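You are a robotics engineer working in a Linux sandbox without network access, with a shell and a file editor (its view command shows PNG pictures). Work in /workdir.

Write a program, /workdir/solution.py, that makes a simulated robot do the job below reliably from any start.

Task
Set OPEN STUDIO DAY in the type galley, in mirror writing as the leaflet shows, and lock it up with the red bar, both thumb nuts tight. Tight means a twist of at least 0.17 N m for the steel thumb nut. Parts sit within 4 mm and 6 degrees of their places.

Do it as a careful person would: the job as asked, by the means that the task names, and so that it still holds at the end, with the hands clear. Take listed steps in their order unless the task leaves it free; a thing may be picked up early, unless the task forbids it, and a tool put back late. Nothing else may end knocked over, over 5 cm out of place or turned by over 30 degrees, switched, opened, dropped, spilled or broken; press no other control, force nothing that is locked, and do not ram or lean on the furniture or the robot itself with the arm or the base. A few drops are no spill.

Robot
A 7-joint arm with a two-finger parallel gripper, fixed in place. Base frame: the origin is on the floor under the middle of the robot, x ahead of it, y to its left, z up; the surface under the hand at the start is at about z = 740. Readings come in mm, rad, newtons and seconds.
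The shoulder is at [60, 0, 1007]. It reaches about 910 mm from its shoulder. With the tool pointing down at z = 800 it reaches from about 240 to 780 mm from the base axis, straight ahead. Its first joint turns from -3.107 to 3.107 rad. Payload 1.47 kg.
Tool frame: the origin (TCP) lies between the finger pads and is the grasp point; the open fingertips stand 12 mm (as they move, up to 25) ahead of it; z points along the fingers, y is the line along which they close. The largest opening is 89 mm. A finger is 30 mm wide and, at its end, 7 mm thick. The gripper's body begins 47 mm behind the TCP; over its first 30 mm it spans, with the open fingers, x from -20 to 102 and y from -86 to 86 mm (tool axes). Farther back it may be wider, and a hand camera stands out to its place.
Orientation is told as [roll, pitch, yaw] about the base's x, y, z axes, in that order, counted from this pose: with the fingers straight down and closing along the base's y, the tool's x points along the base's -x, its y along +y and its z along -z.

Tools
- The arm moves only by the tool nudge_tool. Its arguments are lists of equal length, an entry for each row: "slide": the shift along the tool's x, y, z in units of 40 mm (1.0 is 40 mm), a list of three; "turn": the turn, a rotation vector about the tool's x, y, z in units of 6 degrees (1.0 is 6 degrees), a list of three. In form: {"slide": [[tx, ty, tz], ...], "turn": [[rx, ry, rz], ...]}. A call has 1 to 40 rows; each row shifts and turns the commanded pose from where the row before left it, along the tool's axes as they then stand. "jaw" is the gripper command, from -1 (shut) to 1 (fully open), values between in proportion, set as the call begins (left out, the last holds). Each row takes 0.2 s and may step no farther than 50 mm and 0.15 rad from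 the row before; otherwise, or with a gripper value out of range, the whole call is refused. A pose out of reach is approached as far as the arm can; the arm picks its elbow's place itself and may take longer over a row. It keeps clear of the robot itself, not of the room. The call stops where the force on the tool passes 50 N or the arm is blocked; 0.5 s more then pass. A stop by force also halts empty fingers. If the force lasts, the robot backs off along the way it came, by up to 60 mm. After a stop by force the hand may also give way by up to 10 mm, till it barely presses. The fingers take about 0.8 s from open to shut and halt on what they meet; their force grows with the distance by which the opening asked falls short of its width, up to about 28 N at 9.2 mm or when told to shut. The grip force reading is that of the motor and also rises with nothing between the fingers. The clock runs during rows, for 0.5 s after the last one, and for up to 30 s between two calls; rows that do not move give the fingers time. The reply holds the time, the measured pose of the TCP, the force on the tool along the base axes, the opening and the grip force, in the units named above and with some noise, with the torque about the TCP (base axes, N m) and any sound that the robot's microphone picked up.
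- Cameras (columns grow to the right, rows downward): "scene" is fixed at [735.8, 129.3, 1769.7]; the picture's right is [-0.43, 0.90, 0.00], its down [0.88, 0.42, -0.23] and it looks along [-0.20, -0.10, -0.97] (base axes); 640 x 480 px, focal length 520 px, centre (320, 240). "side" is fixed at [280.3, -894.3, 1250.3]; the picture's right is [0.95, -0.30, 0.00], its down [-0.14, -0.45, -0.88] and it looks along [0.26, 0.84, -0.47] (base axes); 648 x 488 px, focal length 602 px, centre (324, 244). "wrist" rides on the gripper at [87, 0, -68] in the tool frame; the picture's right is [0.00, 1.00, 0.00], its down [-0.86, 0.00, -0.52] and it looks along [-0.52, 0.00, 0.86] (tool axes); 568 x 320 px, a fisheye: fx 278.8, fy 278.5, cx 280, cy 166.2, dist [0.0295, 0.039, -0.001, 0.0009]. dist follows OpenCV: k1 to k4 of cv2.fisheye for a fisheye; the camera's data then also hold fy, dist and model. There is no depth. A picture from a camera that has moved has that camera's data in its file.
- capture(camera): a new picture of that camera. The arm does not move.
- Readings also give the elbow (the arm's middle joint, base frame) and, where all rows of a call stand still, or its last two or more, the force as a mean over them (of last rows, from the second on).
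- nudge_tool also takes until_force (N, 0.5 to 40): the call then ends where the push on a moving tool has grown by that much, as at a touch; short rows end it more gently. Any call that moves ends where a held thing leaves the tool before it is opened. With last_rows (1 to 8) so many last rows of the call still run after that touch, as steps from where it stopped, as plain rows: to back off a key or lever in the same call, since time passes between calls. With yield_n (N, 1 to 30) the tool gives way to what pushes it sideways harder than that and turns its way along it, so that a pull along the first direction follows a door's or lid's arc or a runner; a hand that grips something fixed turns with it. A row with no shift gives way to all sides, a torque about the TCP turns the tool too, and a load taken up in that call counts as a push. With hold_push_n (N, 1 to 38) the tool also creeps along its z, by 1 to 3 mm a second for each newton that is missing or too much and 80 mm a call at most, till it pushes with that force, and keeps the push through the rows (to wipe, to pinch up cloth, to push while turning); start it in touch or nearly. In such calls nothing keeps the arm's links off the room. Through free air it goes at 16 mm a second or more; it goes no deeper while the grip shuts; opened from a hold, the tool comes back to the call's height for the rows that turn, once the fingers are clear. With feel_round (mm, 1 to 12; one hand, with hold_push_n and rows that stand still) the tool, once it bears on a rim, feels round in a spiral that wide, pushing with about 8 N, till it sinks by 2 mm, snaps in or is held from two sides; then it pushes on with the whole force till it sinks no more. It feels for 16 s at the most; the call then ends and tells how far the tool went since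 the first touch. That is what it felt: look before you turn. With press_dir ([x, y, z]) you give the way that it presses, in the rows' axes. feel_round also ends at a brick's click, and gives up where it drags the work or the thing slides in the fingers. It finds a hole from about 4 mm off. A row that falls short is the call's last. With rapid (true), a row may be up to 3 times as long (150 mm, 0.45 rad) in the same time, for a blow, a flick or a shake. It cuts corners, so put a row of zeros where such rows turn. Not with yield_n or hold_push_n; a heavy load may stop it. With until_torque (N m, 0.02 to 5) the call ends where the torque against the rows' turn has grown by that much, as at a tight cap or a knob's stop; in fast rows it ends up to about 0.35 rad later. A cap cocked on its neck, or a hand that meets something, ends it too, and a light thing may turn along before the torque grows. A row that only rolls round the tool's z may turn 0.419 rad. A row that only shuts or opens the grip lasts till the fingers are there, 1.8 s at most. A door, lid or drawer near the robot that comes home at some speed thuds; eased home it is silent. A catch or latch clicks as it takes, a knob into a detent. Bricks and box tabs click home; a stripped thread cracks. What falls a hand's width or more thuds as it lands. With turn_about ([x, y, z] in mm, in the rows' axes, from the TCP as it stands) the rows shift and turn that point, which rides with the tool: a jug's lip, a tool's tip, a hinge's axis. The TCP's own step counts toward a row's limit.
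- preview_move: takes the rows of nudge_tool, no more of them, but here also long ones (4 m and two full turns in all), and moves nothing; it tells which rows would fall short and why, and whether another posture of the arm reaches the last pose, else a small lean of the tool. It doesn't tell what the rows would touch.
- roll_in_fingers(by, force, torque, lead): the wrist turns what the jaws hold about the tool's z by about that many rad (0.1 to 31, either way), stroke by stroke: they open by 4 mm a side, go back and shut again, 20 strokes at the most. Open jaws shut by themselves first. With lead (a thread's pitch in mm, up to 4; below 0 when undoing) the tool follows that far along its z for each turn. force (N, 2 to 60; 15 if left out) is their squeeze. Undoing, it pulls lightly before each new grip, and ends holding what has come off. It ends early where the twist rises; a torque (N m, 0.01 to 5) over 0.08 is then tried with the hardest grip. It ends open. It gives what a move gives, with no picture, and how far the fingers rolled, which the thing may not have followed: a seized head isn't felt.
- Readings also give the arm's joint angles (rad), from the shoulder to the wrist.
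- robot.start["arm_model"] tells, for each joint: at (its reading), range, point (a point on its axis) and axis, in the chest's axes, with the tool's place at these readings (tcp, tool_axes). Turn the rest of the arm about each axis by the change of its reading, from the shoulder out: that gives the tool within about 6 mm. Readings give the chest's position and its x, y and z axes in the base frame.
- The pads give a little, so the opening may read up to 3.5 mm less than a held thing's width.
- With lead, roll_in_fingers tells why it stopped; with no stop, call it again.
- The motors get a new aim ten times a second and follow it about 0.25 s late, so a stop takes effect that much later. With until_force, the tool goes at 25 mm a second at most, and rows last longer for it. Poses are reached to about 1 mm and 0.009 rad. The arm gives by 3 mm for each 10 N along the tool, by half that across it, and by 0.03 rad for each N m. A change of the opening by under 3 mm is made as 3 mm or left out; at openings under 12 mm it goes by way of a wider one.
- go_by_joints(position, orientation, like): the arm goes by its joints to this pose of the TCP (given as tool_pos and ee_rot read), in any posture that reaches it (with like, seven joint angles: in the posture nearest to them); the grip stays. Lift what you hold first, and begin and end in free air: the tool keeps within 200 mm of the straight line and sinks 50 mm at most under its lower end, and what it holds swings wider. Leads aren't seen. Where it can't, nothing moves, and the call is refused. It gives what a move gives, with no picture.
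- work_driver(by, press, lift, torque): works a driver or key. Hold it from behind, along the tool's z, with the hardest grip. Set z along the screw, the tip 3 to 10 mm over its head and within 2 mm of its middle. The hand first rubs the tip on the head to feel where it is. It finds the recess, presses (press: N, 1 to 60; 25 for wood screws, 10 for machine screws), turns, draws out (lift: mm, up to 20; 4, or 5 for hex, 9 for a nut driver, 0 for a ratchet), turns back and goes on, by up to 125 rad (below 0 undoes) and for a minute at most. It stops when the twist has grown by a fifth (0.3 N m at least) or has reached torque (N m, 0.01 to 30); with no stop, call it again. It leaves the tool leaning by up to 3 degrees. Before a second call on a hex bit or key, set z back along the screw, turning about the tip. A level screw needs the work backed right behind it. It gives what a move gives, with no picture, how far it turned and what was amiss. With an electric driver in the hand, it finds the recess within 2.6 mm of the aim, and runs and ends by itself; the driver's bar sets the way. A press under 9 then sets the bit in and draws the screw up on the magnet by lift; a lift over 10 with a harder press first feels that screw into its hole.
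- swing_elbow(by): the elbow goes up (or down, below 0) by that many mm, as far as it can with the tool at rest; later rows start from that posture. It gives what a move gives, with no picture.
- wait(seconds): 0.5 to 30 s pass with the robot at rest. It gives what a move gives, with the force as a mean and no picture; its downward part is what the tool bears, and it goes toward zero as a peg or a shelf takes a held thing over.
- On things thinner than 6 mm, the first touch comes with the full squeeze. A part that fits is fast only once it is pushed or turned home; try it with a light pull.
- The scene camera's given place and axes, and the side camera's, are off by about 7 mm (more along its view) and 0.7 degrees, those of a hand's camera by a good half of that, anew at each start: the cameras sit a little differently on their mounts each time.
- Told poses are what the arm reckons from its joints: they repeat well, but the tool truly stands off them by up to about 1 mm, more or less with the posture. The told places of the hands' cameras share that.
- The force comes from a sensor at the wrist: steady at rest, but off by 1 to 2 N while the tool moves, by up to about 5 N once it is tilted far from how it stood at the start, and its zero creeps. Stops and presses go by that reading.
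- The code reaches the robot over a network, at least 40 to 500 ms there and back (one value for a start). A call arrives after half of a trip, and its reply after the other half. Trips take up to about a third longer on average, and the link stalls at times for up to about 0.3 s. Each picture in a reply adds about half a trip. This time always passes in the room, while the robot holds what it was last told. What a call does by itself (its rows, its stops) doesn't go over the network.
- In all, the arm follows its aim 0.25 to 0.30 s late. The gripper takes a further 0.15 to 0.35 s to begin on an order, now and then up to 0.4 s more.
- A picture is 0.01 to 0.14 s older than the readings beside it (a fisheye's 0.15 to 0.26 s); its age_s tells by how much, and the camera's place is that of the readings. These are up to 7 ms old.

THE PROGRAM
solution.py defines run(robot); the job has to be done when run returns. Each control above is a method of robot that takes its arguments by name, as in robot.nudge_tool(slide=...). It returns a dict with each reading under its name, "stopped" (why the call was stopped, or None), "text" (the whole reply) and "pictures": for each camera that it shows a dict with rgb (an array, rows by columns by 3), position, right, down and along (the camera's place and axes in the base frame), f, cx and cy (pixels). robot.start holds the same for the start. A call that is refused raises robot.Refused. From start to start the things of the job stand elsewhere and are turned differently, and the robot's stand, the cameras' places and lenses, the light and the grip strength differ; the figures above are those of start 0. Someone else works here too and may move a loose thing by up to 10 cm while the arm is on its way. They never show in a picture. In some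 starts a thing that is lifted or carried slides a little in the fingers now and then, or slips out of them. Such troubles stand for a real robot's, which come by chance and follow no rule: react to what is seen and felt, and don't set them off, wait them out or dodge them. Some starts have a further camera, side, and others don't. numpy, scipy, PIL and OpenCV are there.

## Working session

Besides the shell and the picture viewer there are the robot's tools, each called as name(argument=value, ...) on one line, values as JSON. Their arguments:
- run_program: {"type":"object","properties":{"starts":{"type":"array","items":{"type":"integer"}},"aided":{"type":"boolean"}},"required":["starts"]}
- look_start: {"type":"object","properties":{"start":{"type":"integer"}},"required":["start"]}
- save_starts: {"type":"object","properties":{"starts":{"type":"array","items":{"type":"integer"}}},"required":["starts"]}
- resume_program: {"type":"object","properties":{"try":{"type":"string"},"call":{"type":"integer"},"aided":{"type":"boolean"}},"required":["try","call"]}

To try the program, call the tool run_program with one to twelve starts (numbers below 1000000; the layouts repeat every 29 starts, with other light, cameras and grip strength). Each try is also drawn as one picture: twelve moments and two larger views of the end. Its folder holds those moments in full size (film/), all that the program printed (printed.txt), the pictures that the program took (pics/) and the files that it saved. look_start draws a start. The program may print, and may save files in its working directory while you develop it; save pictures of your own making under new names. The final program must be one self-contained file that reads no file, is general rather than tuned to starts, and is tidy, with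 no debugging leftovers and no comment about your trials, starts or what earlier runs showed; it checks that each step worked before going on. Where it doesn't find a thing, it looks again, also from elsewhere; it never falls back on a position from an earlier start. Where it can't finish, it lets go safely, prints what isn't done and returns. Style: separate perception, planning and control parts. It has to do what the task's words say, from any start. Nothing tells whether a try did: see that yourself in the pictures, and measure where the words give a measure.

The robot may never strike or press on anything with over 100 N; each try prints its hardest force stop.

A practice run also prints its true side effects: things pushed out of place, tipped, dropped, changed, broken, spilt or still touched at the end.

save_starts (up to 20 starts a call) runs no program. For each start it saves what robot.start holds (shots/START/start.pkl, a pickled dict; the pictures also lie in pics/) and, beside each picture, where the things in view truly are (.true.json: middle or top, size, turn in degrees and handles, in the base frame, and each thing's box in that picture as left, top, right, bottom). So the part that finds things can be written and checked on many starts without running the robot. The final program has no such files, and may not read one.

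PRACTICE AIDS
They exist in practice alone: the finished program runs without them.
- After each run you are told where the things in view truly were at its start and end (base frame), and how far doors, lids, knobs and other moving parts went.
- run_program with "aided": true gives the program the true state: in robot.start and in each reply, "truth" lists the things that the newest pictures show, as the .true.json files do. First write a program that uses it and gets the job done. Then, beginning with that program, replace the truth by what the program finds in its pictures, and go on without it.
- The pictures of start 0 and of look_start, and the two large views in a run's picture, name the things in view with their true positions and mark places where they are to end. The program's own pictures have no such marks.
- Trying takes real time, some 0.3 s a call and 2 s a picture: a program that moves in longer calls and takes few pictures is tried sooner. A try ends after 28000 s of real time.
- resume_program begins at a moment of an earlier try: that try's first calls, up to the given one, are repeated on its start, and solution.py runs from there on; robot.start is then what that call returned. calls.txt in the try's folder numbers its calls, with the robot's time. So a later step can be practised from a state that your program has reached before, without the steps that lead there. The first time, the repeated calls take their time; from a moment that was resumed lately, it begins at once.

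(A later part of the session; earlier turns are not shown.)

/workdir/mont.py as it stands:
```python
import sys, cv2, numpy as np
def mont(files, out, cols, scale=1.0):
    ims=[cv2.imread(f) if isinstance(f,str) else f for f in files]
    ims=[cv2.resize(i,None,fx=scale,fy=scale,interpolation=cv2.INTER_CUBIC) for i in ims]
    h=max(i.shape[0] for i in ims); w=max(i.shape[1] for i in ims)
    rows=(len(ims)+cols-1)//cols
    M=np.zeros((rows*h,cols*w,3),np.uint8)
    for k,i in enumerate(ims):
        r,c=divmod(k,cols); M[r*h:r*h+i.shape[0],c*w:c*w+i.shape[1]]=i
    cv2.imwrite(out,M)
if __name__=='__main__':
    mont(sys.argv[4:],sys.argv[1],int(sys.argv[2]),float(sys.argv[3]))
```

View /workdir/v/a.png

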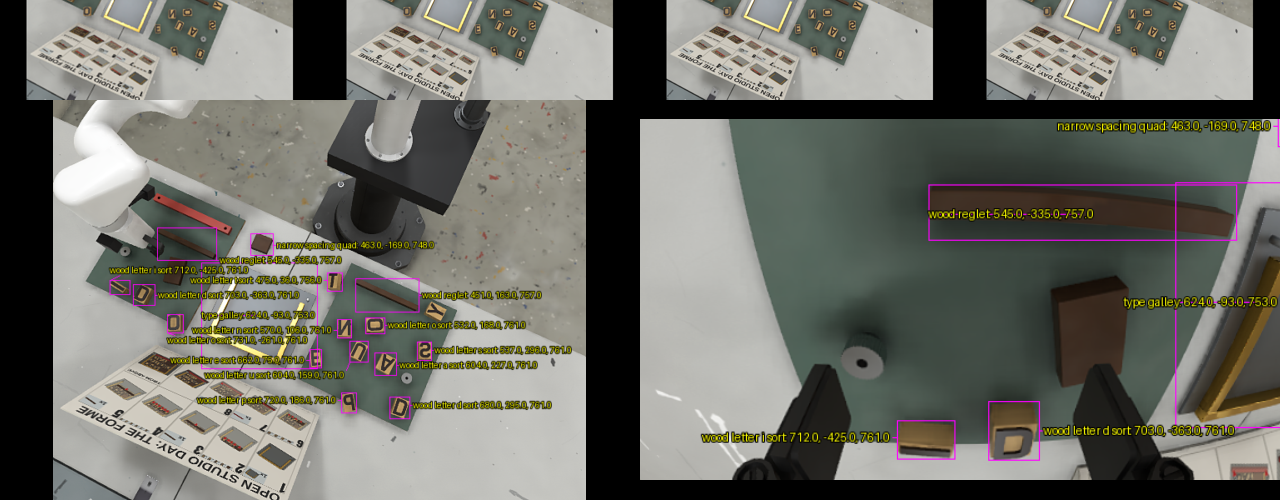

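```bash
mkdir -p /workdir/x && cd /workdir && cat > x/base.py <<'E'
import numpy as np, time, pickle
from scipy.spatial.transform import Rotation as Rot
np.set_printoptions(precision=2,suppress=True,linewidth=200)
R0=np.diag([-1.,1,-1])
def ori(rpy): return Rot.from_euler('xyz',rpy).as_matrix()@R0
def rpy(R): return Rot.from_matrix(R@R0.T).as_euler('xyz')
def rv(v): return Rot.from_rotvec(v).as_matrix()
def lg(R): return Rot.from_matrix(R).as_rotvec()
def Rz(a): return rv([0,0,a])
class A:
    def __init__(s,robot):
        s.r=robot; s.o=robot.start; s.shots=[]
    @property
    def p(s): return np.array(s.o['tool_pos'])
    @property
    def R(s): return ori(s.o['ee_rot'])
    def show(s,tag=''):
        o=s.o; print(tag,o['clock'],o['tool_pos'],o['ee_rot'],'F',o['force'],'T',o['wrist_torque'],'w',o['gripper_width'],o['grip_force'],o['stopped'] or '')
    def nud(s,sl,tu=None,**k):
        sl=np.array(sl,float).reshape(-1,3); tu=np.zeros_like(sl) if tu is None else np.array(tu,float).reshape(-1,3)
        s.o=s.r.nudge_tool(slide=(sl/40).tolist(),turn=(tu/np.radians(6)).tolist(),**k); return s.o
    def to(s,p,R=None,step=30,**k):
        p0,Ra=s.p,s.R; R=Ra if R is None else R
        w=lg(Ra.T@R); d=np.array(p)-p0
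        n=int(max(1,np.ceil(np.linalg.norm(d)/step),np.ceil(np.linalg.norm(w)/0.12)))
        sl=[(Ra@rv(w*i/n)).T@d/n for i in range(n)]
        return s.nud(sl,[w/n]*n,**k)
    def jaw(s,w): return s.nud([[0,0,0]],jaw=float(np.clip(w/89*2-1,-1,1)))
    def joints(s,p,R,like):
        s.o=s.r.go_by_joints(position=list(map(float,p)),orientation=rpy(R).tolist(),like=like)
    def cap(s,c='wrist',tag=''):
        o=s.r.capture(camera=c); pic=o['pictures'][c]
        s.shots.append(dict(pic=pic,tag=tag,cam=c,o={k:v for k,v in s.o.items() if k!='pictures'})); return o
    def save(s,f): pickle.dump(s.shots,open(f,'wb'))
E
cat > x/e1.py <<'E'
def run(robot):
    a=A(robot)
    a.joints([450,-60,950],R0,[0,-0.2,0,1.9,0,1.4,-3.0]); a.show(); print(a.o['joint angles'])
    a.joints([450,-60,950],Rz(np.pi)@R0,[0,-0.2,0,1.9,0,1.4,0]); a.show(); print(a.o['joint angles'])
    a.to([450,-60,820]); a.show('to')
    for i in range(3): a.nud([[0,0,0]]); a.show('zero')
    for i in range(6): a.nud([[0.3,0,0]]); a.show('x.3')
    for i in range(6): a.nud([[-0.3,0,0]]); a.show('x-.3')
    for i in range(6): a.nud([[0,0.3,0]]); a.show('y.3')
    for i in range(6): a.nud([[0,-0.3,0]]); a.show('y-.3')
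    for i in range(4): a.nud([[0,0,0]],[[0,0,0.003]]); a.show('rz')
    for i in range(3): a.to([450,-60,820],Rz(np.pi)@R0); a.show('fix')
    for w in (89,70,50,40,30,20,12,0):
        a.jaw(w); a.show('jaw'); a.cap(tag=f'jaw{w}')
        a.to([450,-60,775],Rz(np.pi)@R0); 
        a.to([450,-60,745],step=1,until_force=3); a.show('touch')
        a.nud([[0,0,0]]*3); a.show('  rest')
        if w in (89,40,0): a.cap('side',tag=f'jaw{w}'); a.cap(tag=f'touch{w}')
        a.to([450,-60,800],Rz(np.pi)@R0)
    print(a.o['text'])
    a.save('e1.pkl')
E
cat x/base.py x/e1.py > solution.py
```

```text
(no output)
```

run_program(starts=[0])

```text
start 0: the program ran to its end; ended at 120 s after 91 calls; force stops 0; side effects: none; picture: runs/006_start0/film.png
truly, at the start (base frame, mm): type galley middle [624.0, -93.0, 753.0], turned -87.0 degrees; wood letter o sort middle [532.0, 168.0, 761.0], turned -152.0 degrees; wood letter p sort middle [720.0, 186.0, 761.0], turned 125.0 degrees; wood letter e sort middle [662.0, 75.0, 761.0], turned -60.0 degrees; wood letter n sort middle [570.0, 106.0, 761.0], turned -66.0 degrees; narrow spacing quad middle [463.0, -169.0, 748.0], turned -86.0 degrees; wood reglet middle [451.0, 163.0, 757.0], turned -90.0 degrees; wood letter s sort middle [537.0, 296.0, 761.0], turned 113.0 degrees; wood letter t sort middle [475.0, 36.0, 756.0], turned 108.0 degrees; wood letter u sort middle [604.0, 159.0, 761.0], turned -92.0 degrees; wood letter d sort middle [680.0, 295.0, 761.0], turned -86.0 degrees; wood letter i sort middle [712.0, -425.0, 761.0], turned -6.0 degrees; wood letter o sort middle [731.0, -261.0, 761.0], turned -61.0 degrees; wood reglet middle [545.0, -335.0, 757.0], turned -90.0 degrees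; wood letter d sort middle [703.0, -363.0, 761.0], turned -88.0 degrees; wood letter a sort middle [604.0, 227.0, 761.0], turned -93.0 degrees
truly, at the end (base frame, mm): type galley middle [624.0, -93.0, 753.0], turned -87.0 degrees; wood letter o sort middle [532.0, 168.0, 761.0], turned -152.0 degrees; wood letter p sort middle [720.0, 186.0, 761.0], turned 125.0 degrees; wood letter e sort middle [662.0, 75.0, 761.0], turned -60.0 degrees; wood letter n sort middle [570.0, 106.0, 761.0], turned -66.0 degrees; narrow spacing quad middle [463.0, -169.0, 748.0], turned -86.0 degrees; wood reglet middle [451.0, 163.0, 757.0], turned -90.0 degrees; wood letter s sort middle [537.0, 296.0, 761.0], turned 113.0 degrees; wood letter t sort middle [475.0, 36.0, 756.0], turned 108.0 degrees; wood letter u sort middle [604.0, 159.0, 761.0], turned -92.0 degrees; wood letter d sort middle [680.0, 295.0, 761.0], turned -86.0 degrees; wood letter i sort middle [712.0, -425.0, 761.0], turned -6.0 degrees; wood letter o sort middle [731.0, -261.0, 761.0], turned -61.0 degrees; wood reglet middle [545.0, -335.0, 757.0], turned -90.0 degrees; wood letter d sort middle [703.0, -363.0, 761.0], turned -88.0 degrees; wood letter a sort middle [604.0, 227.0, 761.0], turned -93.0 degrees
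as much as was asked; the commanded pose now lies on the row's line, as far along as the tool got
  rest 81.6 [450.2, -60.1, 764.0] [0.003, 0.001, -3.138] F [0.3, -0.4, 0.1] T [0.06, 0.05, 0.0] w 40.0 0.1 
jaw 85.2 [450.0, -60.3, 799.8] [-0.003, 0.002, -3.14] F [0.4, 0.0, -0.1] T [-0.01, 0.06, 0.0] w 30.1 0.1 
touch 89.9 [450.1, -60.2, 764.9] [-0.003, 0.0, -3.14] F [0.4, 0.2, 0.3] T [-0.04, 0.07, 0.0] w 30.1 0.0 stopped in row 13: the force on the tool changed by as much as was asked; the commanded pose now lies on the row's line, as far along as the tool got
  rest 91.3 [450.0, -60.2, 764.9] [-0.003, 0.0, -3.14] F [0.4, 0.0, 0.0] T [0.0, 0.05, 0.0] w 30.1 0.1 
jaw 94.0 [449.6, -59.3, 800.1] [0.004, 0.004, 3.135] F [0.3, 0.2, -0.3] T [-0.03, 0.05, -0.01] w 20.0 0.0 
touch 98.6 [450.8, -60.4, 765.1] [0.0, -0.007, -3.14] F [-0.3, 0.3, 0.5] T [-0.04, -0.03, 0.0] w 20.0 0.1 stopped in row 12: the force on the tool changed by as much as was asked; the commanded pose now lies on the row's line, as far along as the tool got
  rest 100.0 [450.9, -60.4, 765.1] [0.0, -0.007, -3.14] F [0.0, 0.5, 0.2] T [-0.07, -0.02, 0.0] w 20.0 0.0 
jaw 102.7 [449.7, -59.4, 799.9] [0.0, 0.002, -3.14] F [0.3, -0.1, -0.4] T [0.02, 0.03, -0.01] w 12.1 0.1 
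touch 107.4 [449.9, -60.5, 765.4] [0.0, 0.002, -3.14] F [0.2, 0.0, 0.7] T [0.0, 0.04, 0.0] w 12.1 0.1 stopped in row 12: the force on the tool changed by as much as was asked; the commanded pose now lies on the row's line, as far along as the tool got
  rest 108.9 [449.8, -60.5, 765.4] [0.0, 0.002, -3.14] F [0.3, 0.0, 0.3] T [0.0, 0.04, -0.01] w 12.1 0.0 
jaw 111.5 [449.3, -60.5, 799.6] [0.0, 0.002, -3.14] F [0.2, -0.1, 0.0] T [0.01, 0.03, -0.01] w 0.0 22.6 
touch 116.3 [450.5, -59.8, 764.5] [0.0, -0.005, 3.138] F [0.3, 0.2, 0.2] T [-0.02, 0.04, -0.01] w 0.0 22.8 stopped in row 13: the force on the tool changed by as much as was asked; the commanded pose now lies on the row's line, as far along as the tool got
  rest 117.8 [450.6, -59.8, 764.6] [0.0, -0.005, 3.138] F [0.3, 0.1, 0.0] T [-0.02, 0.04, 0.0] w 0.0 23.1 
clock: 119.9
tool_pos: [449.2, -59.9, 799.5]
ee_rot: [-0.004, 0.001, 3.138]
force: [0.1, 0.0, -0.2]
wrist_torque: [0.01, 0.01, -0.01]
gripper_width: 0.0
grip_force: 22.8
joint angles: [-0.103, 0.063, -0.051, 2.522, 0.012, 0.555, -0.161]
elbow: [129.9, -10.1, 1296.1]
joints allow a turn about the tool's z of: [3.142, -2.793]
chest position: [0.1, -0.0, 1007.0]
chest axes: [[1.0, 0.0, 0.0], [0.0, 1.0, 0.0], [0.0, 0.0, 1.0]]
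```

```bash
cd /workdir; head -52 runs/006_start0/printed.txt | cut -c1-135; ls; python3 - <<'E'
import pickle,cv2
from mont import mont
import glob
S=pickle.load(open(glob.glob('runs/006_start0/**/e1.pkl',recursive=True)[0],'rb'))
ims=[s['pic']['rgb'][:,:,::-1].copy() for s in S if s['cam']=='wrist' and s['tag'] in('jaw89','jaw40','jaw12','jaw0')]
ims=[(255*(i/255.)**0.6).astype('uint8')[140:,60:500] for i in ims]
ims2=[s['pic']['rgb'][190:330,160:330,::-1].copy() for s in S if s['cam']=='side']
mont(ims,'v/a.png',2,1.6); mont(ims2,'v/b.png',3,3)
E
```

```text
 1.7 [450.3, -60.3, 949.8] [-0.004, 0.0, 0.004] F [-0.1, 0.0, -0.4] T [0.01, -0.01, 0.0] w 88.7 0.2 
[0.735, -0.344, -0.82, 2.327, -0.29, 1.072, -3.06]
 5.9 [450.2, -59.4, 949.6] [0.0, 0.002, 3.14] F [0.2, -0.1, -0.2] T [0.02, 0.03, -0.01] w 88.7 0.2 
[-0.112, -0.23, -0.038, 2.337, -0.01, 1.033, -0.141]
to 7.8 [449.4, -60.2, 821.0] [0.0, 0.002, 3.14] F [0.4, 0.2, -0.5] T [-0.02, 0.06, 0.01] w 88.7 0.1 
zero 8.8 [448.9, -60.3, 820.7] [0.0, 0.002, 3.14] F [0.1, 0.2, -0.2] T [-0.02, 0.0, 0.0] w 88.7 0.1 
zero 9.8 [449.0, -60.3, 820.7] [0.0, 0.002, 3.14] F [0.0, 0.3, -0.3] T [-0.04, 0.0, -0.01] w 88.7 0.1 
zero 10.8 [449.0, -60.3, 820.7] [0.0, 0.002, 3.14] F [0.1, 0.2, -0.2] T [-0.02, 0.0, 0.0] w 88.7 0.0 
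x.3 11.8 [449.8, -59.9, 820.8] [0.0, 0.002, 3.14] F [-0.1, 0.4, -0.1] T [-0.05, -0.01, 0.0] w 88.7 0.1 
x.3 12.9 [449.9, -59.9, 820.7] [0.0, 0.002, 3.14] F [0.0, 0.3, -0.1] T [-0.05, 0.0, 0.0] w 88.7 0.0 
x.3 13.9 [449.9, -59.9, 820.7] [0.0, 0.002, 3.14] F [0.1, 0.3, -0.1] T [-0.04, 0.01, 0.0] w 88.7 0.0 
x.3 14.9 [450.5, -60.9, 820.7] [0.0, 0.002, 3.14] F [0.4, 0.1, -0.3] T [-0.01, 0.06, 0.0] w 88.7 0.1 
x.3 15.9 [451.3, -60.3, 820.5] [0.0, 0.002, 3.14] F [0.4, -0.2, -0.3] T [0.03, 0.06, -0.01] w 88.7 0.0 
x.3 17.0 [451.3, -60.4, 820.5] [0.0, 0.002, 3.14] F [0.5, -0.3, -0.2] T [0.04, 0.07, 0.0] w 88.7 0.0 
x-.3 18.0 [451.3, -60.4, 820.5] [0.0, 0.002, 3.14] F [0.3, -0.2, -0.3] T [0.04, 0.05, -0.01] w 88.7 0.1 
x-.3 19.0 [451.3, -60.4, 820.5] [0.0, 0.002, 3.14] F [0.4, -0.2, -0.3] T [0.03, 0.06, -0.01] w 88.7 0.0 
x-.3 20.0 [450.4, -61.1, 820.7] [0.0, 0.002, 3.14] F [0.1, 0.1, -0.2] T [-0.01, 0.02, -0.01] w 88.7 0.0 
x-.3 21.1 [450.4, -61.0, 820.7] [0.0, 0.002, 3.14] F [0.2, 0.1, -0.1] T [-0.01, 0.02, 0.0] w 88.7 0.1 
x-.3 22.1 [450.2, -60.1, 820.5] [0.0, 0.002, 3.14] F [0.0, 0.2, -0.1] T [-0.02, -0.01, 0.0] w 88.7 0.0 
x-.3 23.1 [449.1, -60.5, 820.5] [0.0, 0.002, 3.14] F [0.2, -0.1, -0.5] T [0.01, 0.02, 0.0] w 88.7 0.0 
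y.3 24.1 [449.1, -60.5, 820.5] [0.0, 0.002, 3.14] F [0.1, 0.0, -0.4] T [0.01, 0.01, -0.01] w 88.7 0.1 
y.3 25.1 [449.5, -61.7, 820.6] [0.0, 0.002, 3.14] F [0.0, 0.1, -0.2] T [-0.01, -0.01, -0.01] w 88.7 0.0 
y.3 26.2 [449.5, -61.6, 820.6] [0.0, 0.002, 3.14] F [-0.1, 0.2, -0.1] T [-0.02, -0.01, 0.0] w 88.7 0.0 
y.3 27.2 [449.5, -61.6, 820.6] [0.0, 0.002, 3.14] F [-0.1, 0.2, -0.2] T [-0.02, -0.02, -0.01] w 88.7 0.1 
y.3 28.2 [449.5, -61.6, 820.6] [0.0, 0.002, 3.14] F [-0.1, 0.1, -0.2] T [-0.01, -0.02, -0.01] w 88.7 0.1 
y.3 29.2 [449.7, -62.5, 820.8] [0.0, 0.002, 3.14] F [0.0, 0.1, -0.2] T [-0.01, -0.01, -0.01] w 88.7 0.0 
y-.3 30.3 [449.7, -62.4, 820.8] [0.0, 0.002, 3.14] F [0.0, 0.1, -0.2] T [-0.01, 0.0, 0.0] w 88.7 0.1 
y-.3 31.3 [449.4, -61.3, 820.6] [0.0, 0.002, 3.14] F [0.2, 0.1, 0.2] T [-0.01, 0.02, -0.01] w 88.7 0.1 
y-.3 32.3 [449.4, -61.4, 820.6] [0.0, 0.002, 3.14] F [0.2, 0.1, 0.2] T [-0.01, 0.03, 0.0] w 88.7 0.0 
y-.3 33.3 [449.4, -61.4, 820.6] [0.0, 0.002, 3.14] F [0.2, 0.1, 0.2] T [-0.02, 0.02, -0.01] w 88.7 0.0 
y-.3 34.4 [449.1, -60.4, 820.6] [0.0, 0.002, 3.14] F [0.2, 0.0, 0.0] T [0.01, 0.03, 0.0] w 88.7 0.1 
y-.3 35.4 [449.1, -60.5, 820.6] [0.0, 0.002, 3.14] F [0.3, -0.1, -0.1] T [0.01, 0.04, -0.01] w 88.7 0.1 
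rz 36.4 [449.1, -60.5, 820.6] [0.0, 0.002, 3.14] F [0.2, -0.1, 0.0] T [0.01, 0.04, 0.0] w 88.7 0.0 
rz 37.4 [449.1, -60.5, 820.6] [0.0, 0.002, 3.14] F [0.3, -0.1, 0.0] T [0.02, 0.03, 0.0] w 88.7 0.0 
rz 38.4 [449.1, -60.5, 820.6] [0.0, 0.002, 3.131] F [0.2, 0.0, 0.0] T [0.01, 0.03, -0.01] w 88.7 0.1 
rz 39.5 [449.1, -60.5, 820.6] [0.0, 0.002, 3.131] F [0.3, 0.0, 0.0] T [0.0, 0.04, -0.01] w 88.7 0.0 
fix 40.5 [450.1, -60.2, 819.5] [0.0, 0.002, 3.139] F [0.6, 0.1, -0.3] T [-0.01, 0.08, 0.0] w 88.7 0.0 
fix 41.5 [449.9, -60.1, 820.7] [0.0, 0.002, 3.139] F [0.4, 0.1, -0.2] T [-0.01, 0.06, 0.0] w 88.7 0.0 
fix 42.5 [450.1, -60.0, 819.5] [0.004, -0.007, -3.135] F [0.4, 0.0, -0.3] T [0.0, 0.05, 0.0] w 88.7 0.1 
jaw 43.6 [450.2, -60.2, 819.6] [0.004, -0.005, -3.135] F [0.4, 0.0, -0.3] T [0.01, 0.05, 0.0] w 88.7 0.1 
touch 51.0 [450.5, -59.5, 752.2] [-0.003, -0.002, 3.136] F [0.5, 0.2, 0.0] T [-0.04, 0.05, 0.0] w 88.7 0.1 stopped in row 25: the force
  rest 52.4 [450.5, -59.5, 752.2] [-0.003, -0.002, 3.136] F [0.5, 0.1, -0.1] T [-0.02, 0.07, 0.0] w 88.7 0.0 
jaw 56.1 [449.4, -60.0, 800.4] [-0.003, 0.002, -3.138] F [-0.1, -0.2, -0.2] T [0.02, -0.02, 0.0] w 70.0 0.2 
touch 62.1 [450.1, -60.0, 758.6] [0.002, -0.002, -3.138] F [0.2, 0.1, 0.3] T [0.02, 0.04, 0.01] w 70.0 0.1 stopped in row 18: the force
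  rest 63.5 [450.2, -60.0, 758.6] [0.003, -0.002, -3.138] F [0.2, 0.1, 0.2] T [0.02, 0.03, 0.01] w 70.0 0.4 
jaw 66.2 [450.0, -59.7, 800.1] [-0.002, 0.003, 3.136] F [0.4, 0.1, -0.3] T [-0.01, 0.06, -0.01] w 50.0 0.0 
touch 71.3 [450.2, -60.4, 762.8] [0.002, -0.002, -3.138] F [0.2, 0.0, 0.0] T [-0.01, 0.02, 0.0] w 50.0 0.0 stopped in row 14: the force
  rest 72.8 [450.3, -60.4, 762.8] [0.004, -0.002, -3.138] F [0.2, 0.0, 0.1] T [0.01, 0.03, 0.0] w 50.0 0.1 
jaw 75.4 [449.2, -59.9, 800.2] [-0.004, -0.002, 3.136] F [0.2, 0.0, -0.2] T [-0.01, 0.03, -0.01] w 40.0 0.1 
touch 80.2 [450.3, -60.1, 764.0] [0.003, 0.001, -3.138] F [0.4, -0.3, 0.1] T [0.04, 0.04, 0.0] w 40.0 0.1 stopped in row 13: the force 
  rest 81.6 [450.2, -60.1, 764.0] [0.003, 0.001, -3.138] F [0.3, -0.4, 0.1] T [0.06, 0.05, 0.0] w 40.0 0.1 
jaw 85.2 [450.0, -60.3, 799.8] [-0.003, 0.002, -3.14] F [0.4, 0.0, -0.1] T [-0.01, 0.06, 0.0] w 30.1 0.1 
mont.py
pics
runs
shots
solution.py
start0
v
x
```

View /workdir/v/a.png

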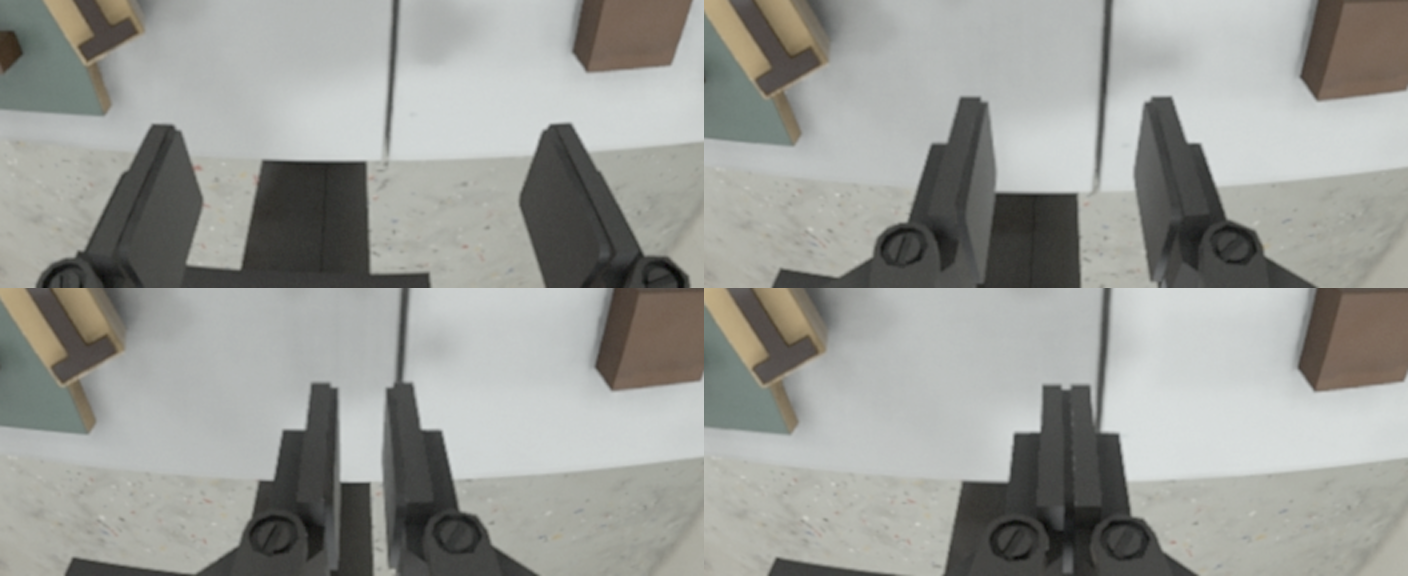

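View /workdir/v/b.png

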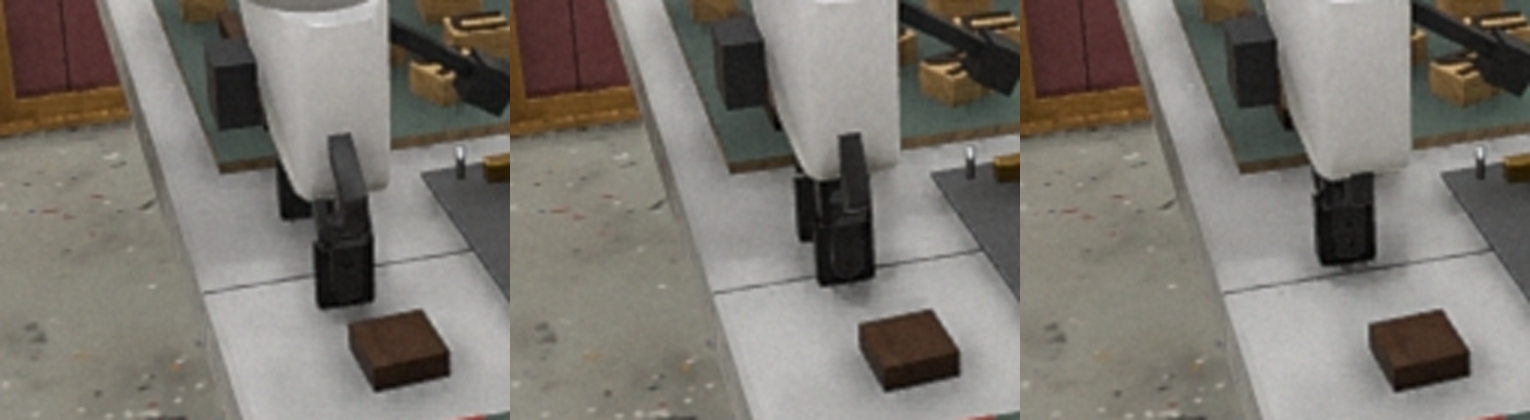

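```bash
cd /workdir; cat > x/lay.py <<'E'
import pickle,json,numpy as np,cv2
from mont import mont
def proj(c,P):
    R=np.array([c['right'],c['down'],c['along']]); q=(P-c['position'])@R.T
    return np.stack([c['f']*q[...,0]/q[...,2]+c['cx'],c['f']*q[...,1]/q[...,2]+c['cy']],-1)
ims=[]
for s in range(29):
    st=pickle.load(open(f'shots/{s}/start.pkl','rb')); c=st['pictures']['scene']
    g=[t for t in json.load(open(f'shots/{s}/pics/000_scene.true.json'))['things'] if 'galley' in t['name']][0]
    a={2:np.radians(45),9:np.radians(45)}.get(s,0)
    X,Y=np.meshgrid(np.arange(350,-300,-3.5),np.arange(620,-620,-3.5),indexing='ij')
    P=np.stack([g['centre'][0]+X*np.cos(a)-Y*np.sin(a),g['centre'][1]+X*np.sin(a)+Y*np.cos(a),0*X+742],-1)
    uv=proj(c,P).astype('float32')
    im=cv2.remap(c['rgb'][:,:,::-1].copy(),uv[...,0],uv[...,1],cv2.INTER_LINEAR)
    r=int((350-150)/3.5); im[r,::4]=(255,0,0); 
    for y in(-200,200): im[::4,int((620-y)/3.5)]=(255,0,0)
    cv2.putText(im,str(s),(3,15),0,0.5,(0,0,255),2); ims.append(im)
mont(ims,'v/a.png',5,1)
E
PYTHONPATH=. python3 x/lay.py
```

```text
Traceback (most recent call last):
  File "/workdir/x/lay.py", line 1, in <module>
    import pickle,json,numpy as np,cv2
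ModuleNotFoundError: No module named 'cv2'
```

View /workdir/v/a.png

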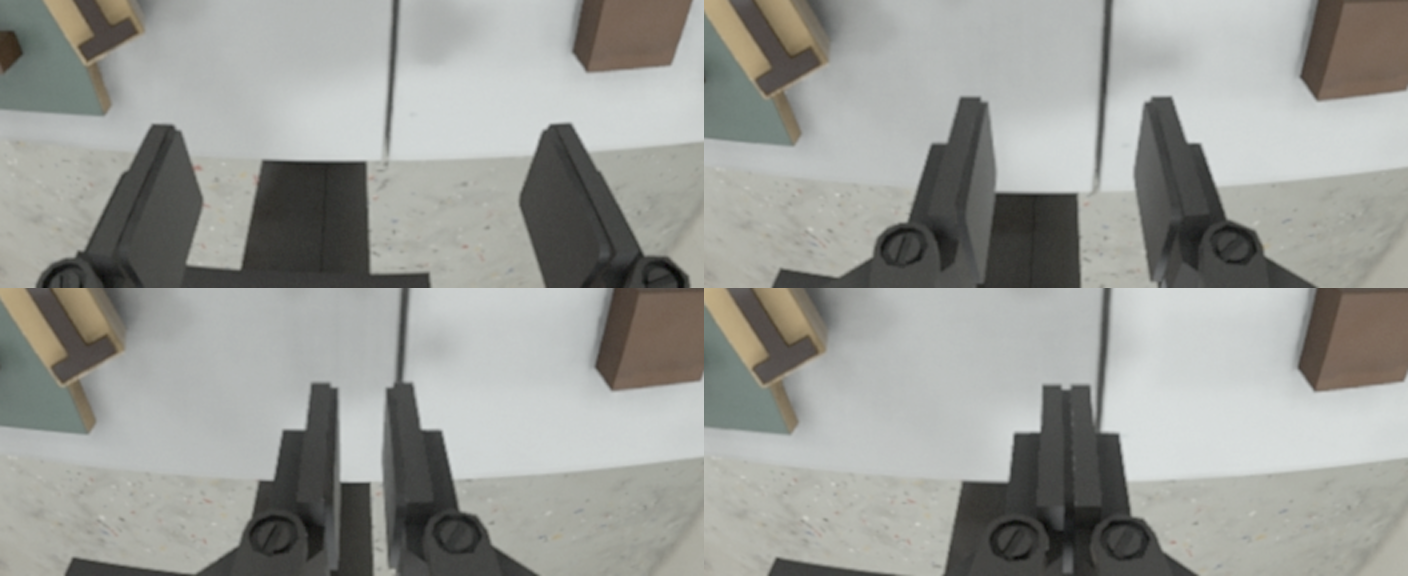

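```bash
cd /workdir; echo $PYTHONPATH; cp mont.py x/; python3 x/lay.py
```

```text
(no output)
```

View /workdir/v/a.png

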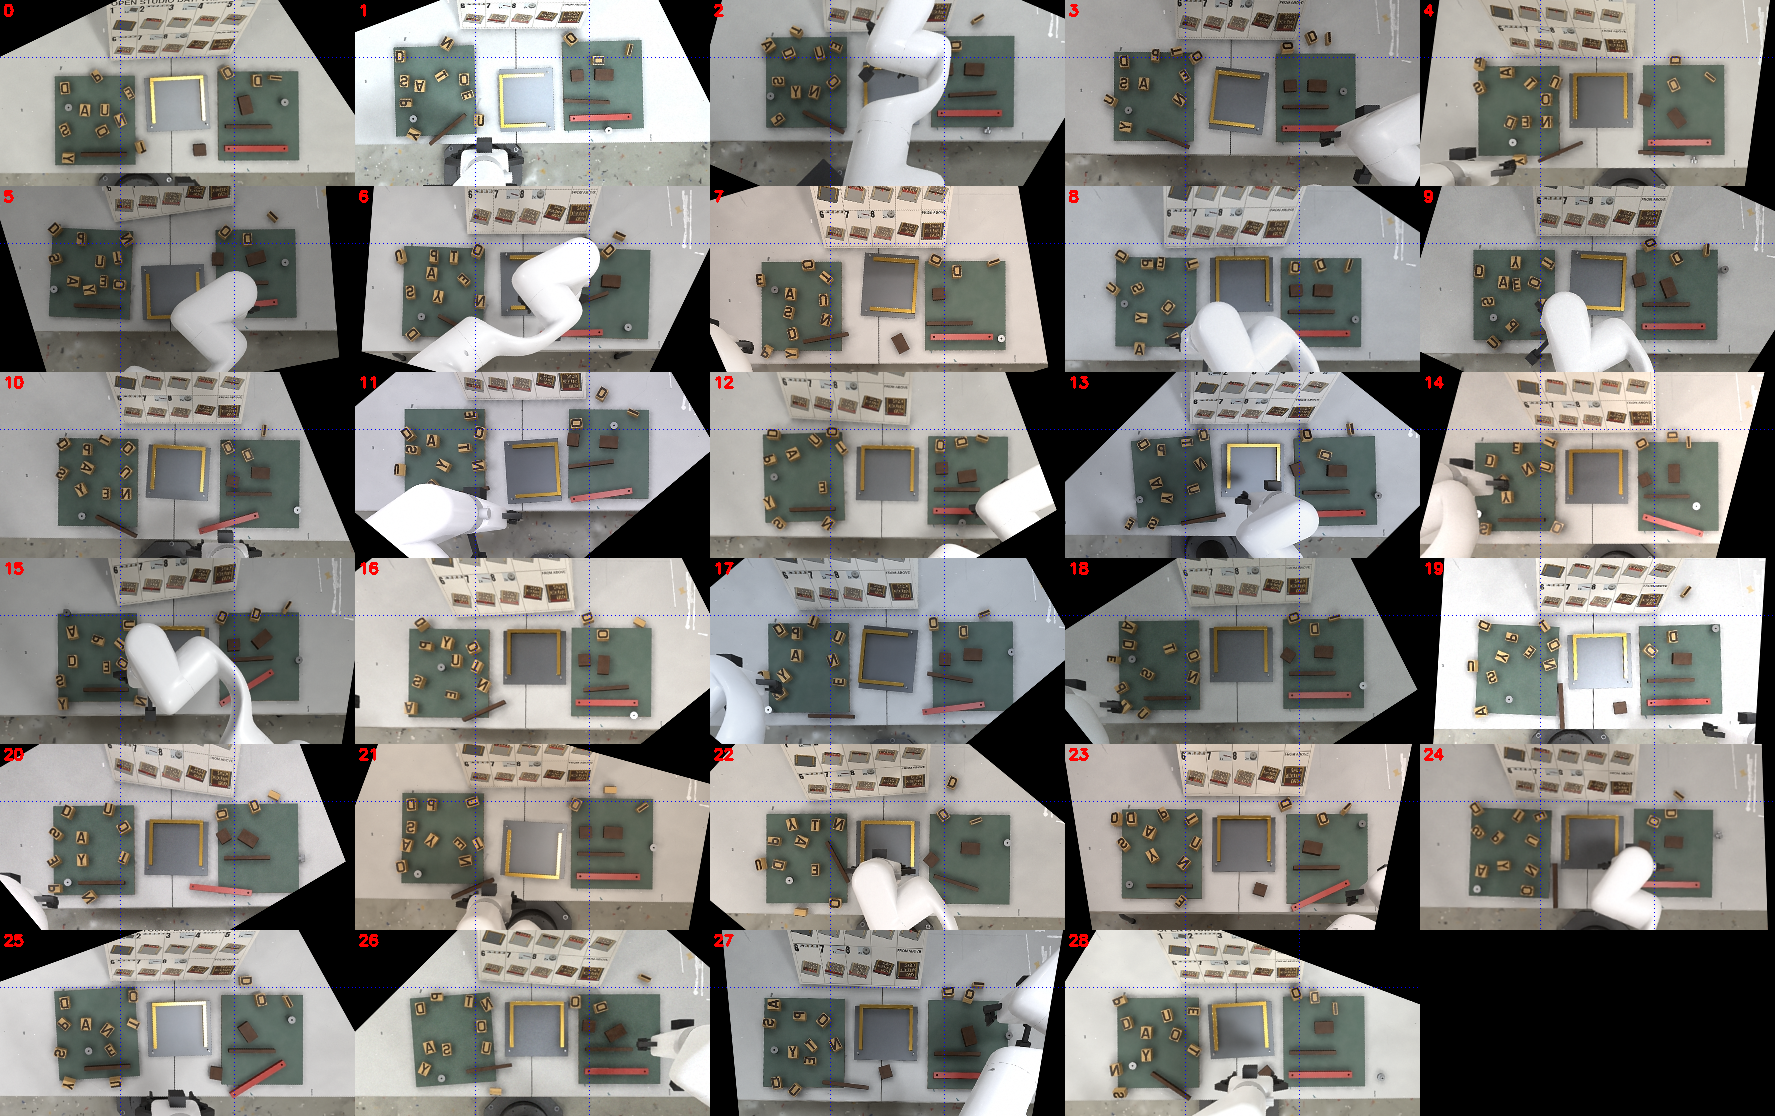

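```bash
mkdir -p /workdir/src && cd /workdir && cat > src/10_geometry.py <<'E'
# =============================================================================
# Geometry
# =============================================================================

X, Y, Z = np.eye(3)
POINTING_DOWN = np.diag([-1.0, 1.0, -1.0])


def unit(v):
    v = np.asarray(v, float)
    return v / np.maximum(np.linalg.norm(v, axis=-1, keepdims=True), 1e-12)


def length(v):
    return float(np.linalg.norm(v))


def wrap(angle):
    return (angle + math.pi) % math.tau - math.pi


def rotation(vector):
    return cv2.Rodrigues(np.asarray(vector, float))[0]


def rotation_vector(matrix):
    return Rotation.from_matrix(matrix).as_rotvec()


def rotation_between(a, b):
    """The shortest rotation that takes direction a to direction b."""
    axis = np.cross(a, b)
    if length(axis) < 1e-9 and np.dot(a, b) < 0:
        return rotation(unit(np.cross(a, X if abs(a[0]) < 0.9 else Y)) * math.pi)
    return rotation(unit(axis) * math.atan2(length(axis), np.dot(a, b)))


def angle_between(a, b):
    return math.acos(np.clip(np.dot(unit(a), unit(b)), -1, 1))


def bearing(v):
    return math.atan2(v[1], v[0])


def heading(angle):
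    return np.array([math.cos(angle), math.sin(angle), 0.0])


class Pose:
    """A rigid placement: axes R (as columns) and origin p."""

    def __init__(self, R=None, p=(0, 0, 0)):
        self.R = np.eye(3) if R is None else np.array(R, float)
        self.p = np.array(p, float)

    def __matmul__(self, other):
        return Pose(self.R @ other.R, self.R @ other.p + self.p)

    def __call__(self, points):
        return np.asarray(points, float) @ self.R.T + self.p

    def inverse(self):
        return Pose(self.R.T, -self.R.T @ self.p)

    def local(self, points):
        return (np.asarray(points, float) - self.p) @ self.R

    def shifted(self, by):
        return Pose(self.R, self.p + by)

    def turned(self, vector, about=None):
        about = self.p if about is None else about
        turn = rotation(vector)
        return Pose(turn @ self.R, about + turn @ (self.p - about))

    def distance(self, other):
        """Separation from another pose, as (mm, rad)."""
        return length(self.p - other.p), length(rotation_vector(self.R.T @ other.R))


def tool_axes(yaw, lean=(0, 0, 0)):
    """Tool axes turned by yaw from the rest pose, then leant by a level rotation vector."""
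    return rotation(lean) @ rotation(Z * yaw) @ POINTING_DOWN


def yaw_and_lean(axes):
    lean = rotation_between(-Z, axes[:, 2])
    return bearing((lean.T @ axes @ POINTING_DOWN)[:, 0]), rotation_vector(lean)


E
cat > src/00_head.py <<'E'
"""Set OPEN STUDIO DAY in the type galley and lock it up with the red bar.

Lengths are in mm, angles in rad, forces in N, all in the robot's base frame
unless a name says otherwise.
"""

import itertools
import math
from dataclasses import dataclass, field

import cv2
import numpy as np
from scipy.spatial.transform import Rotation


E
cat > x/arm0.py <<'E'
import pickle, time
np.set_printoptions(precision=2,suppress=True,linewidth=200)
SHOULDER=np.array([60.,0,1007])
CAM=Pose(np.array([[0,1,0],[-0.8562,0,-0.5168],[-0.5168,0,0.8562]]).T,[87,0,-68])
class Arm0:
    def __init__(s,robot):
        s.r=robot; s.o=robot.start; s.aim=s.pose; s.shots=[]
    @property
    def pose(s): return Pose(Rotation.from_euler('xyz',s.o['ee_rot']).as_matrix()@POINTING_DOWN,s.o['tool_pos'])
    def show(s,tag=''):
        o=s.o; print(tag,o['clock'],o['tool_pos'],o['ee_rot'],'F',o['force'],'T',o['wrist_torque'],'w',o['gripper_width'],o['grip_force'],(o['stopped'] or '')[:50])
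    def rows(s,poses,**k):
        for i in range(0,len(poses),40):
            sl=[];tu=[];a=s.aim
            for b in poses[i:i+40]:
                sl.append((a.local(b.p)/40).tolist()); tu.append((rotation_vector(a.R.T@b.R)/math.radians(6)).tolist()); a=b
            s.o=s.r.nudge_tool(slide=sl,turn=tu,**k); s.aim=a
            if s.o['stopped']:
                s.aim=Pose(a.R,s.pose.p) if s.pose.distance(a)[1]<0.03 else s.pose
                break
        return s.o
    def go(s,b,step=40,still=1,**k):
        a=s.aim
        (ya,la),(yb,lb)=yaw_and_lean(a.R),yaw_and_lean(b.R)
        za,zb=bearing(a.p-SHOULDER),bearing(b.p-SHOULDER)
        q=s.o['joint angles']
        ra=math.pi+wrap(ya-za-math.pi)
        if abs(ra-math.pi)>2 and (ra-math.pi)*q[6]>0: ra+= math.tau*np.sign(q[6])*-1
        ya=za+ra; yb=zb+(yb-zb)%math.tau
        if abs(wrap(yb-ya))<0.2: yb=ya+wrap(yb-ya)
        n=int(max(1,math.ceil(length(b.p-a.p)/step),math.ceil((abs(yb-ya)+length(lb-la))/0.14)))
        P=[Pose(tool_axes(ya+(yb-ya)*t,la+(lb-la)*t),a.p+(b.p-a.p)*t) for t in np.arange(1,n+1)/n]
        s.rows(P+[b]*still,**k)
        d=s.pose.distance(b)
        if d[0]>3 and 'until_force' not in k: s.show(f'SHORT {d[0]:.0f} {b.p}')
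    def jaw(s,w): return s.rows([s.aim],jaw=float(np.clip(w/89*2-1,-1,1)))
    def joints(s,b,like):
        s.o=s.r.go_by_joints(position=b.p.tolist(),orientation=Rotation.from_matrix(b.R@POINTING_DOWN).as_euler('xyz').tolist(),like=like); s.aim=b
    def cap(s,tag='',c='wrist'):
        o=s.r.capture(camera=c); pic=o['pictures'][c]
        s.shots.append(dict(pic=pic,tag=tag,cam=c,truth=o.get('truth'),o={k:v for k,v in s.o.items() if k not in('pictures','truth')})); return o
    def save(s,f): pickle.dump(s.shots,open(f,'wb'))
    def view(s,target,dist,yaw,tilt,off=0.0):
        """tilt: fingers lean toward the camera side; off: target above the picture centre"""
        R=tool_axes(yaw); R=R@rotation(Y*tilt)
        ray=R@CAM.R@np.array([0,-math.sin(off),math.cos(off)])
        return Pose(R,np.array(target)-ray*dist-R@CAM.p)
def green_frame(pic):
    rgb=cv2.GaussianBlur(pic['rgb'],(0,0),1.5).astype(float)+5
    m=((np.log(rgb[...,1]/rgb[...,0])>0.13)&(np.log(rgb[...,1]/rgb[...,2])>0.0)).astype('uint8')
    m=cv2.morphologyEx(m,cv2.MORPH_OPEN,np.ones((7,7),'uint8'))
    n,lab,st,_=cv2.connectedComponentsWithStats(m); out=[]
    for k in np.argsort(-st[1:,4])[:2]+1:
        v,u=np.nonzero(lab==k)
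        d=np.outer((u-pic['cx'])/pic['f'],pic['right'])+np.outer((v-pic['cy'])/pic['f'],pic['down'])+pic['along']
        P=pic['position']+d*((749-pic['position'][2])/d[:,2])[:,None]
        out.append(np.array(cv2.minAreaRect(P[:,:2].astype('float32'))[0]))
    c=np.r_[(out[0]+out[1])/2,740]; v=unit(np.r_[out[0]-out[1],0]); u=np.cross(v,Z)
    if u@c<0:u=-u
    return Pose(rotation(Z*bearing(u)),c)
def survey(a,robot):
    B=green_frame(robot.start['pictures']['scene']); az=bearing(B.R[:,0]); print('bench',B.p,az)
    top=a.view(B([0,0,0]),470,az+math.pi,0.45)
    a.go(a.aim.shifted(Z*max(0,1060-a.aim.p[2])))
    a.joints(top,[bearing(top.p-SHOULDER),-0.2,0,2,0,1,0]); a.rows([a.aim]); a.cap('top89'); a.jaw(0); a.cap('top'); 
    for u,vs,tilt in((-90,(-400,-200,0,200,400),0.35),(110,(400,200,0,-200,-400),0.54)):
        for v in vs:
            a.go(a.view(B([u,v,0]),245,az+math.pi+v/1000*0.8,tilt,0.1)); a.cap(f'survey')
    return B
E
cat > x/e2.py <<'E'
def run(robot):
    a=Arm0(robot); B=survey(a,robot)
    T=robot.start['truth']; pi=math.pi
    items=[(t['name'],np.array(t['centre'])) for t in T if 'galley' not in t['name']]
    items+=[('y',np.array([445,272,761])),('wide',np.array([623,-330,757])),('nutR',np.array([640,-455,760])),('nutL',np.array([612,288,760])),('bar1',np.array([478,-260,760])),('bar2',np.array([478,-445,760]))]
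    items.sort(key=lambda t:-t[1][1])
    for name,p in items:
        az=bearing(p-SHOULDER); r=length((p-SHOULDER)[:2])
        for dy,tilt,off,d in ((0,0.5,0.08,165),(0.9,0.15,0.05,150),(-0.9,0.15,0.05,150)):
            if r>660: dy*=0.5; tilt=max(tilt,0.35); d=165
            if r<450 and tilt>0.4: tilt=0.3; off=0.25
            a.go(a.view(p,d,az+pi+dy,tilt,off)); a.cap(name)
    G=Pose(rotation(Z*math.radians(-87)),[624,-93,743])
    for pt in ((0,0),(-85,-80),(85,-80),(-85,80),(85,80)):
        for yaw,tilt in ((pi/2,0.1),(pi,0.3),(1.5*pi,0.1)):
            a.go(a.view(G([*pt,10]),215 if pt==(0,0) else 165,yaw,tilt,0.05)); a.cap('galley')
    a.go(Pose(tool_axes(pi),[470,-60,830]))
    for w in (89,60,40,20): a.jaw(w); a.rows([a.aim]); a.cap(f'jaw')
    a.save('d.pkl')
E
cat src/00_head.py src/10_geometry.py x/arm0.py x/e2.py > solution.py
```

```text
(no output)
```

run_program(starts=[0], aided=true)

```text
start 0: the program ran to its end; ended at 332 s after 195 calls; force stops 0; side effects: none; picture: runs/007_start0/film.png
truly, at the start (base frame, mm): type galley middle [624.0, -93.0, 753.0], turned -87.0 degrees; wood letter o sort middle [532.0, 168.0, 761.0], turned -152.0 degrees; wood letter p sort middle [720.0, 186.0, 761.0], turned 125.0 degrees; wood letter e sort middle [662.0, 75.0, 761.0], turned -60.0 degrees; wood letter n sort middle [570.0, 106.0, 761.0], turned -66.0 degrees; narrow spacing quad middle [463.0, -169.0, 748.0], turned -86.0 degrees; wood reglet middle [451.0, 163.0, 757.0], turned -90.0 degrees; wood letter s sort middle [537.0, 296.0, 761.0], turned 113.0 degrees; wood letter t sort middle [475.0, 36.0, 756.0], turned 108.0 degrees; wood letter u sort middle [604.0, 159.0, 761.0], turned -92.0 degrees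; wood letter d sort middle [680.0, 295.0, 761.0], turned -86.0 degrees; wood letter i sort middle [712.0, -425.0, 761.0], turned -6.0 degrees; wood letter o sort middle [731.0, -261.0, 761.0], turned -61.0 degrees; wood reglet middle [545.0, -335.0, 757.0], turned -90.0 degrees; wood letter d sort middle [703.0, -363.0, 761.0], turned -88.0 degrees; wood letter a sort middle [604.0, 227.0, 761.0], turned -93.0 degrees
truly, at the end (base frame, mm): type galley middle [624.0, -93.0, 753.0], turned -87.0 degrees; wood letter o sort middle [532.0, 168.0, 761.0], turned -152.0 degrees; wood letter p sort middle [720.0, 186.0, 761.0], turned 125.0 degrees; wood letter e sort middle [662.0, 75.0, 761.0], turned -60.0 degrees; wood letter n sort middle [570.0, 106.0, 761.0], turned -66.0 degrees; narrow spacing quad middle [463.0, -169.0, 748.0], turned -86.0 degrees; wood reglet middle [451.0, 163.0, 757.0], turned -90.0 degrees; wood letter s sort middle [537.0, 296.0, 761.0], turned 113.0 degrees; wood letter t sort middle [504.0, 32.0, 752.0], turned 107.0 degrees; wood letter u sort middle [604.0, 159.0, 761.0], turned -92.0 degrees; wood letter d sort middle [680.0, 295.0, 761.0], turned -86.0 degrees; wood letter i sort middle [712.0, -425.0, 761.0], turned -6.0 degrees; wood letter o sort middle [731.0, -261.0, 761.0], turned -61.0 degrees; wood reglet middle [545.0, -335.0, 757.0], turned -90.0 degrees; wood letter d sort middle [703.0, -363.0, 761.0], turned -88.0 degrees; wood letter a sort middle [604.0, 227.0, 761.0], turned -93.0 degrees
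605.92 -447.55  829.62] 240.5 [-134.2, -175.4, 707.4] [-0.082, 0.562, -0.407] F [0.4, 0.2, -0.6] T [-0.02, 0.09, 0.01] w 0.0 22.4 
SHORT 821 [ 624.65 -423.68  829.62] 243.8 [-155.5, -196.4, 712.2] [-0.234, 0.415, -1.353] F [0.4, 0.4, -0.3] T [-0.04, 0.07, 0.03] w 0.0 22.2 
SHORT 929 [624.   -95.58 875.27] 247.1 [-193.8, -521.8, 764.1] [-0.222, 0.079, -1.74] F [0.8, 0.3, -0.2] T [-0.04, 0.12, 0.02] w 0.0 22.5 
SHORT 896 [602.24 -93.   873.35] 251.3 [-172.6, -527.7, 757.4] [-0.03, 0.523, -0.16] F [0.6, 0.4, -0.2] T [-0.06, 0.1, 0.03] w 0.0 22.6 
SHORT 934 [624.   -90.42 875.27] 255.6 [-194.5, -526.5, 764.2] [0.223, 0.122, 1.45] F [0.1, 0.1, -0.4] T [-0.02, 0.03, 0.0] w 0.0 22.7 
SHORT 937 [539.66   4.27 829.08] 261.9 [-137.4, -631.7, 702.7] [-0.22, 0.075, -1.743] F [0.4, 0.1, -0.3] T [-0.02, 0.07, 0.01] w 0.0 22.9 
SHORT 874 [508.3  -12.3  824.27] 266.1 [-105.8, -620.2, 690.7] [-0.022, 0.522, -0.16] F [0.2, 0.5, -0.5] T [-0.06, 0.06, 0.03] w 0.0 22.5 
SHORT 890 [539.66 -28.88 829.08] 270.4 [-132.4, -599.1, 702.1] [0.227, 0.115, 1.443] F [0.7, 0.2, -0.1] T [-0.04, 0.09, 0.0] w 0.0 22.8 
SHORT 744 [ 548.56 -165.5   829.08] 276.7 [-121.6, -462.7, 701.0] [-0.225, 0.072, -1.742] F [0.4, 0.3, -0.5] T [-0.04, 0.07, 0.01] w 0.0 23.2 
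SHORT 678 [ 517.2  -182.07  824.27] 281.0 [-90.2, -450.9, 689.3] [-0.023, 0.522, -0.157] F [0.5, 0.5, -0.4] T [-0.07, 0.09, 0.04] w 0.0 22.7 
SHORT 715 [ 548.56 -198.64  829.08] 285.2 [-115.8, -429.6, 700.7] [0.227, 0.12, 1.45] F [0.4, 0.5, 0.0] T [-0.09, 0.05, 0.01] w 0.0 22.6 
SHORT 1179 [699.44  12.64 829.08] 291.7 [-292.7, -616.9, 737.8] [-0.225, 0.082, -1.737] F [0.3, 0.3, 0.1] T [-0.06, 0.04, 0.02] w 0.0 22.9 
SHORT 1111 [668.08  -3.93 824.27] 295.9 [-261.0, -605.0, 726.2] [-0.021, 0.522, -0.155] F [0.3, 0.4, 0.1] T [-0.07, 0.03, 0.03] w 0.0 23.5 
SHORT 1140 [699.44 -20.5  829.08] 300.2 [-287.6, -584.4, 737.4] [0.227, 0.115, 1.451] F [0.6, 0.3, -0.3] T [-0.04, 0.1, 0.01] w 0.0 22.6 
SHORT 1031 [ 708.34 -157.12  829.08] 306.5 [-276.5, -448.3, 736.5] [-0.222, 0.077, -1.736] F [0.4, 0.3, -0.3] T [-0.05, 0.06, 0.01] w 0.0 22.9 
SHORT 963 [ 676.98 -173.7   824.27] 310.7 [-244.7, -436.1, 725.0] [-0.021, 0.522, -0.155] F [0.2, 0.3, -0.4] T [-0.05, 0.06, 0.03] w 0.0 22.6 
SHORT 1010 [ 708.34 -190.27  829.08] 315.0 [-271.9, -415.5, 735.9] [0.223, 0.115, 1.45] F [0.4, 0.3, 0.0] T [-0.05, 0.06, 0.0] w 0.0 22.9 
SHORT 755 [470. -60. 830.] 318.9 [-59.7, -578.3, 685.8] [-0.016, 0.227, -0.15] F [0.4, 0.3, -0.3] T [-0.05, 0.07, 0.02] w 0.0 22.5
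```

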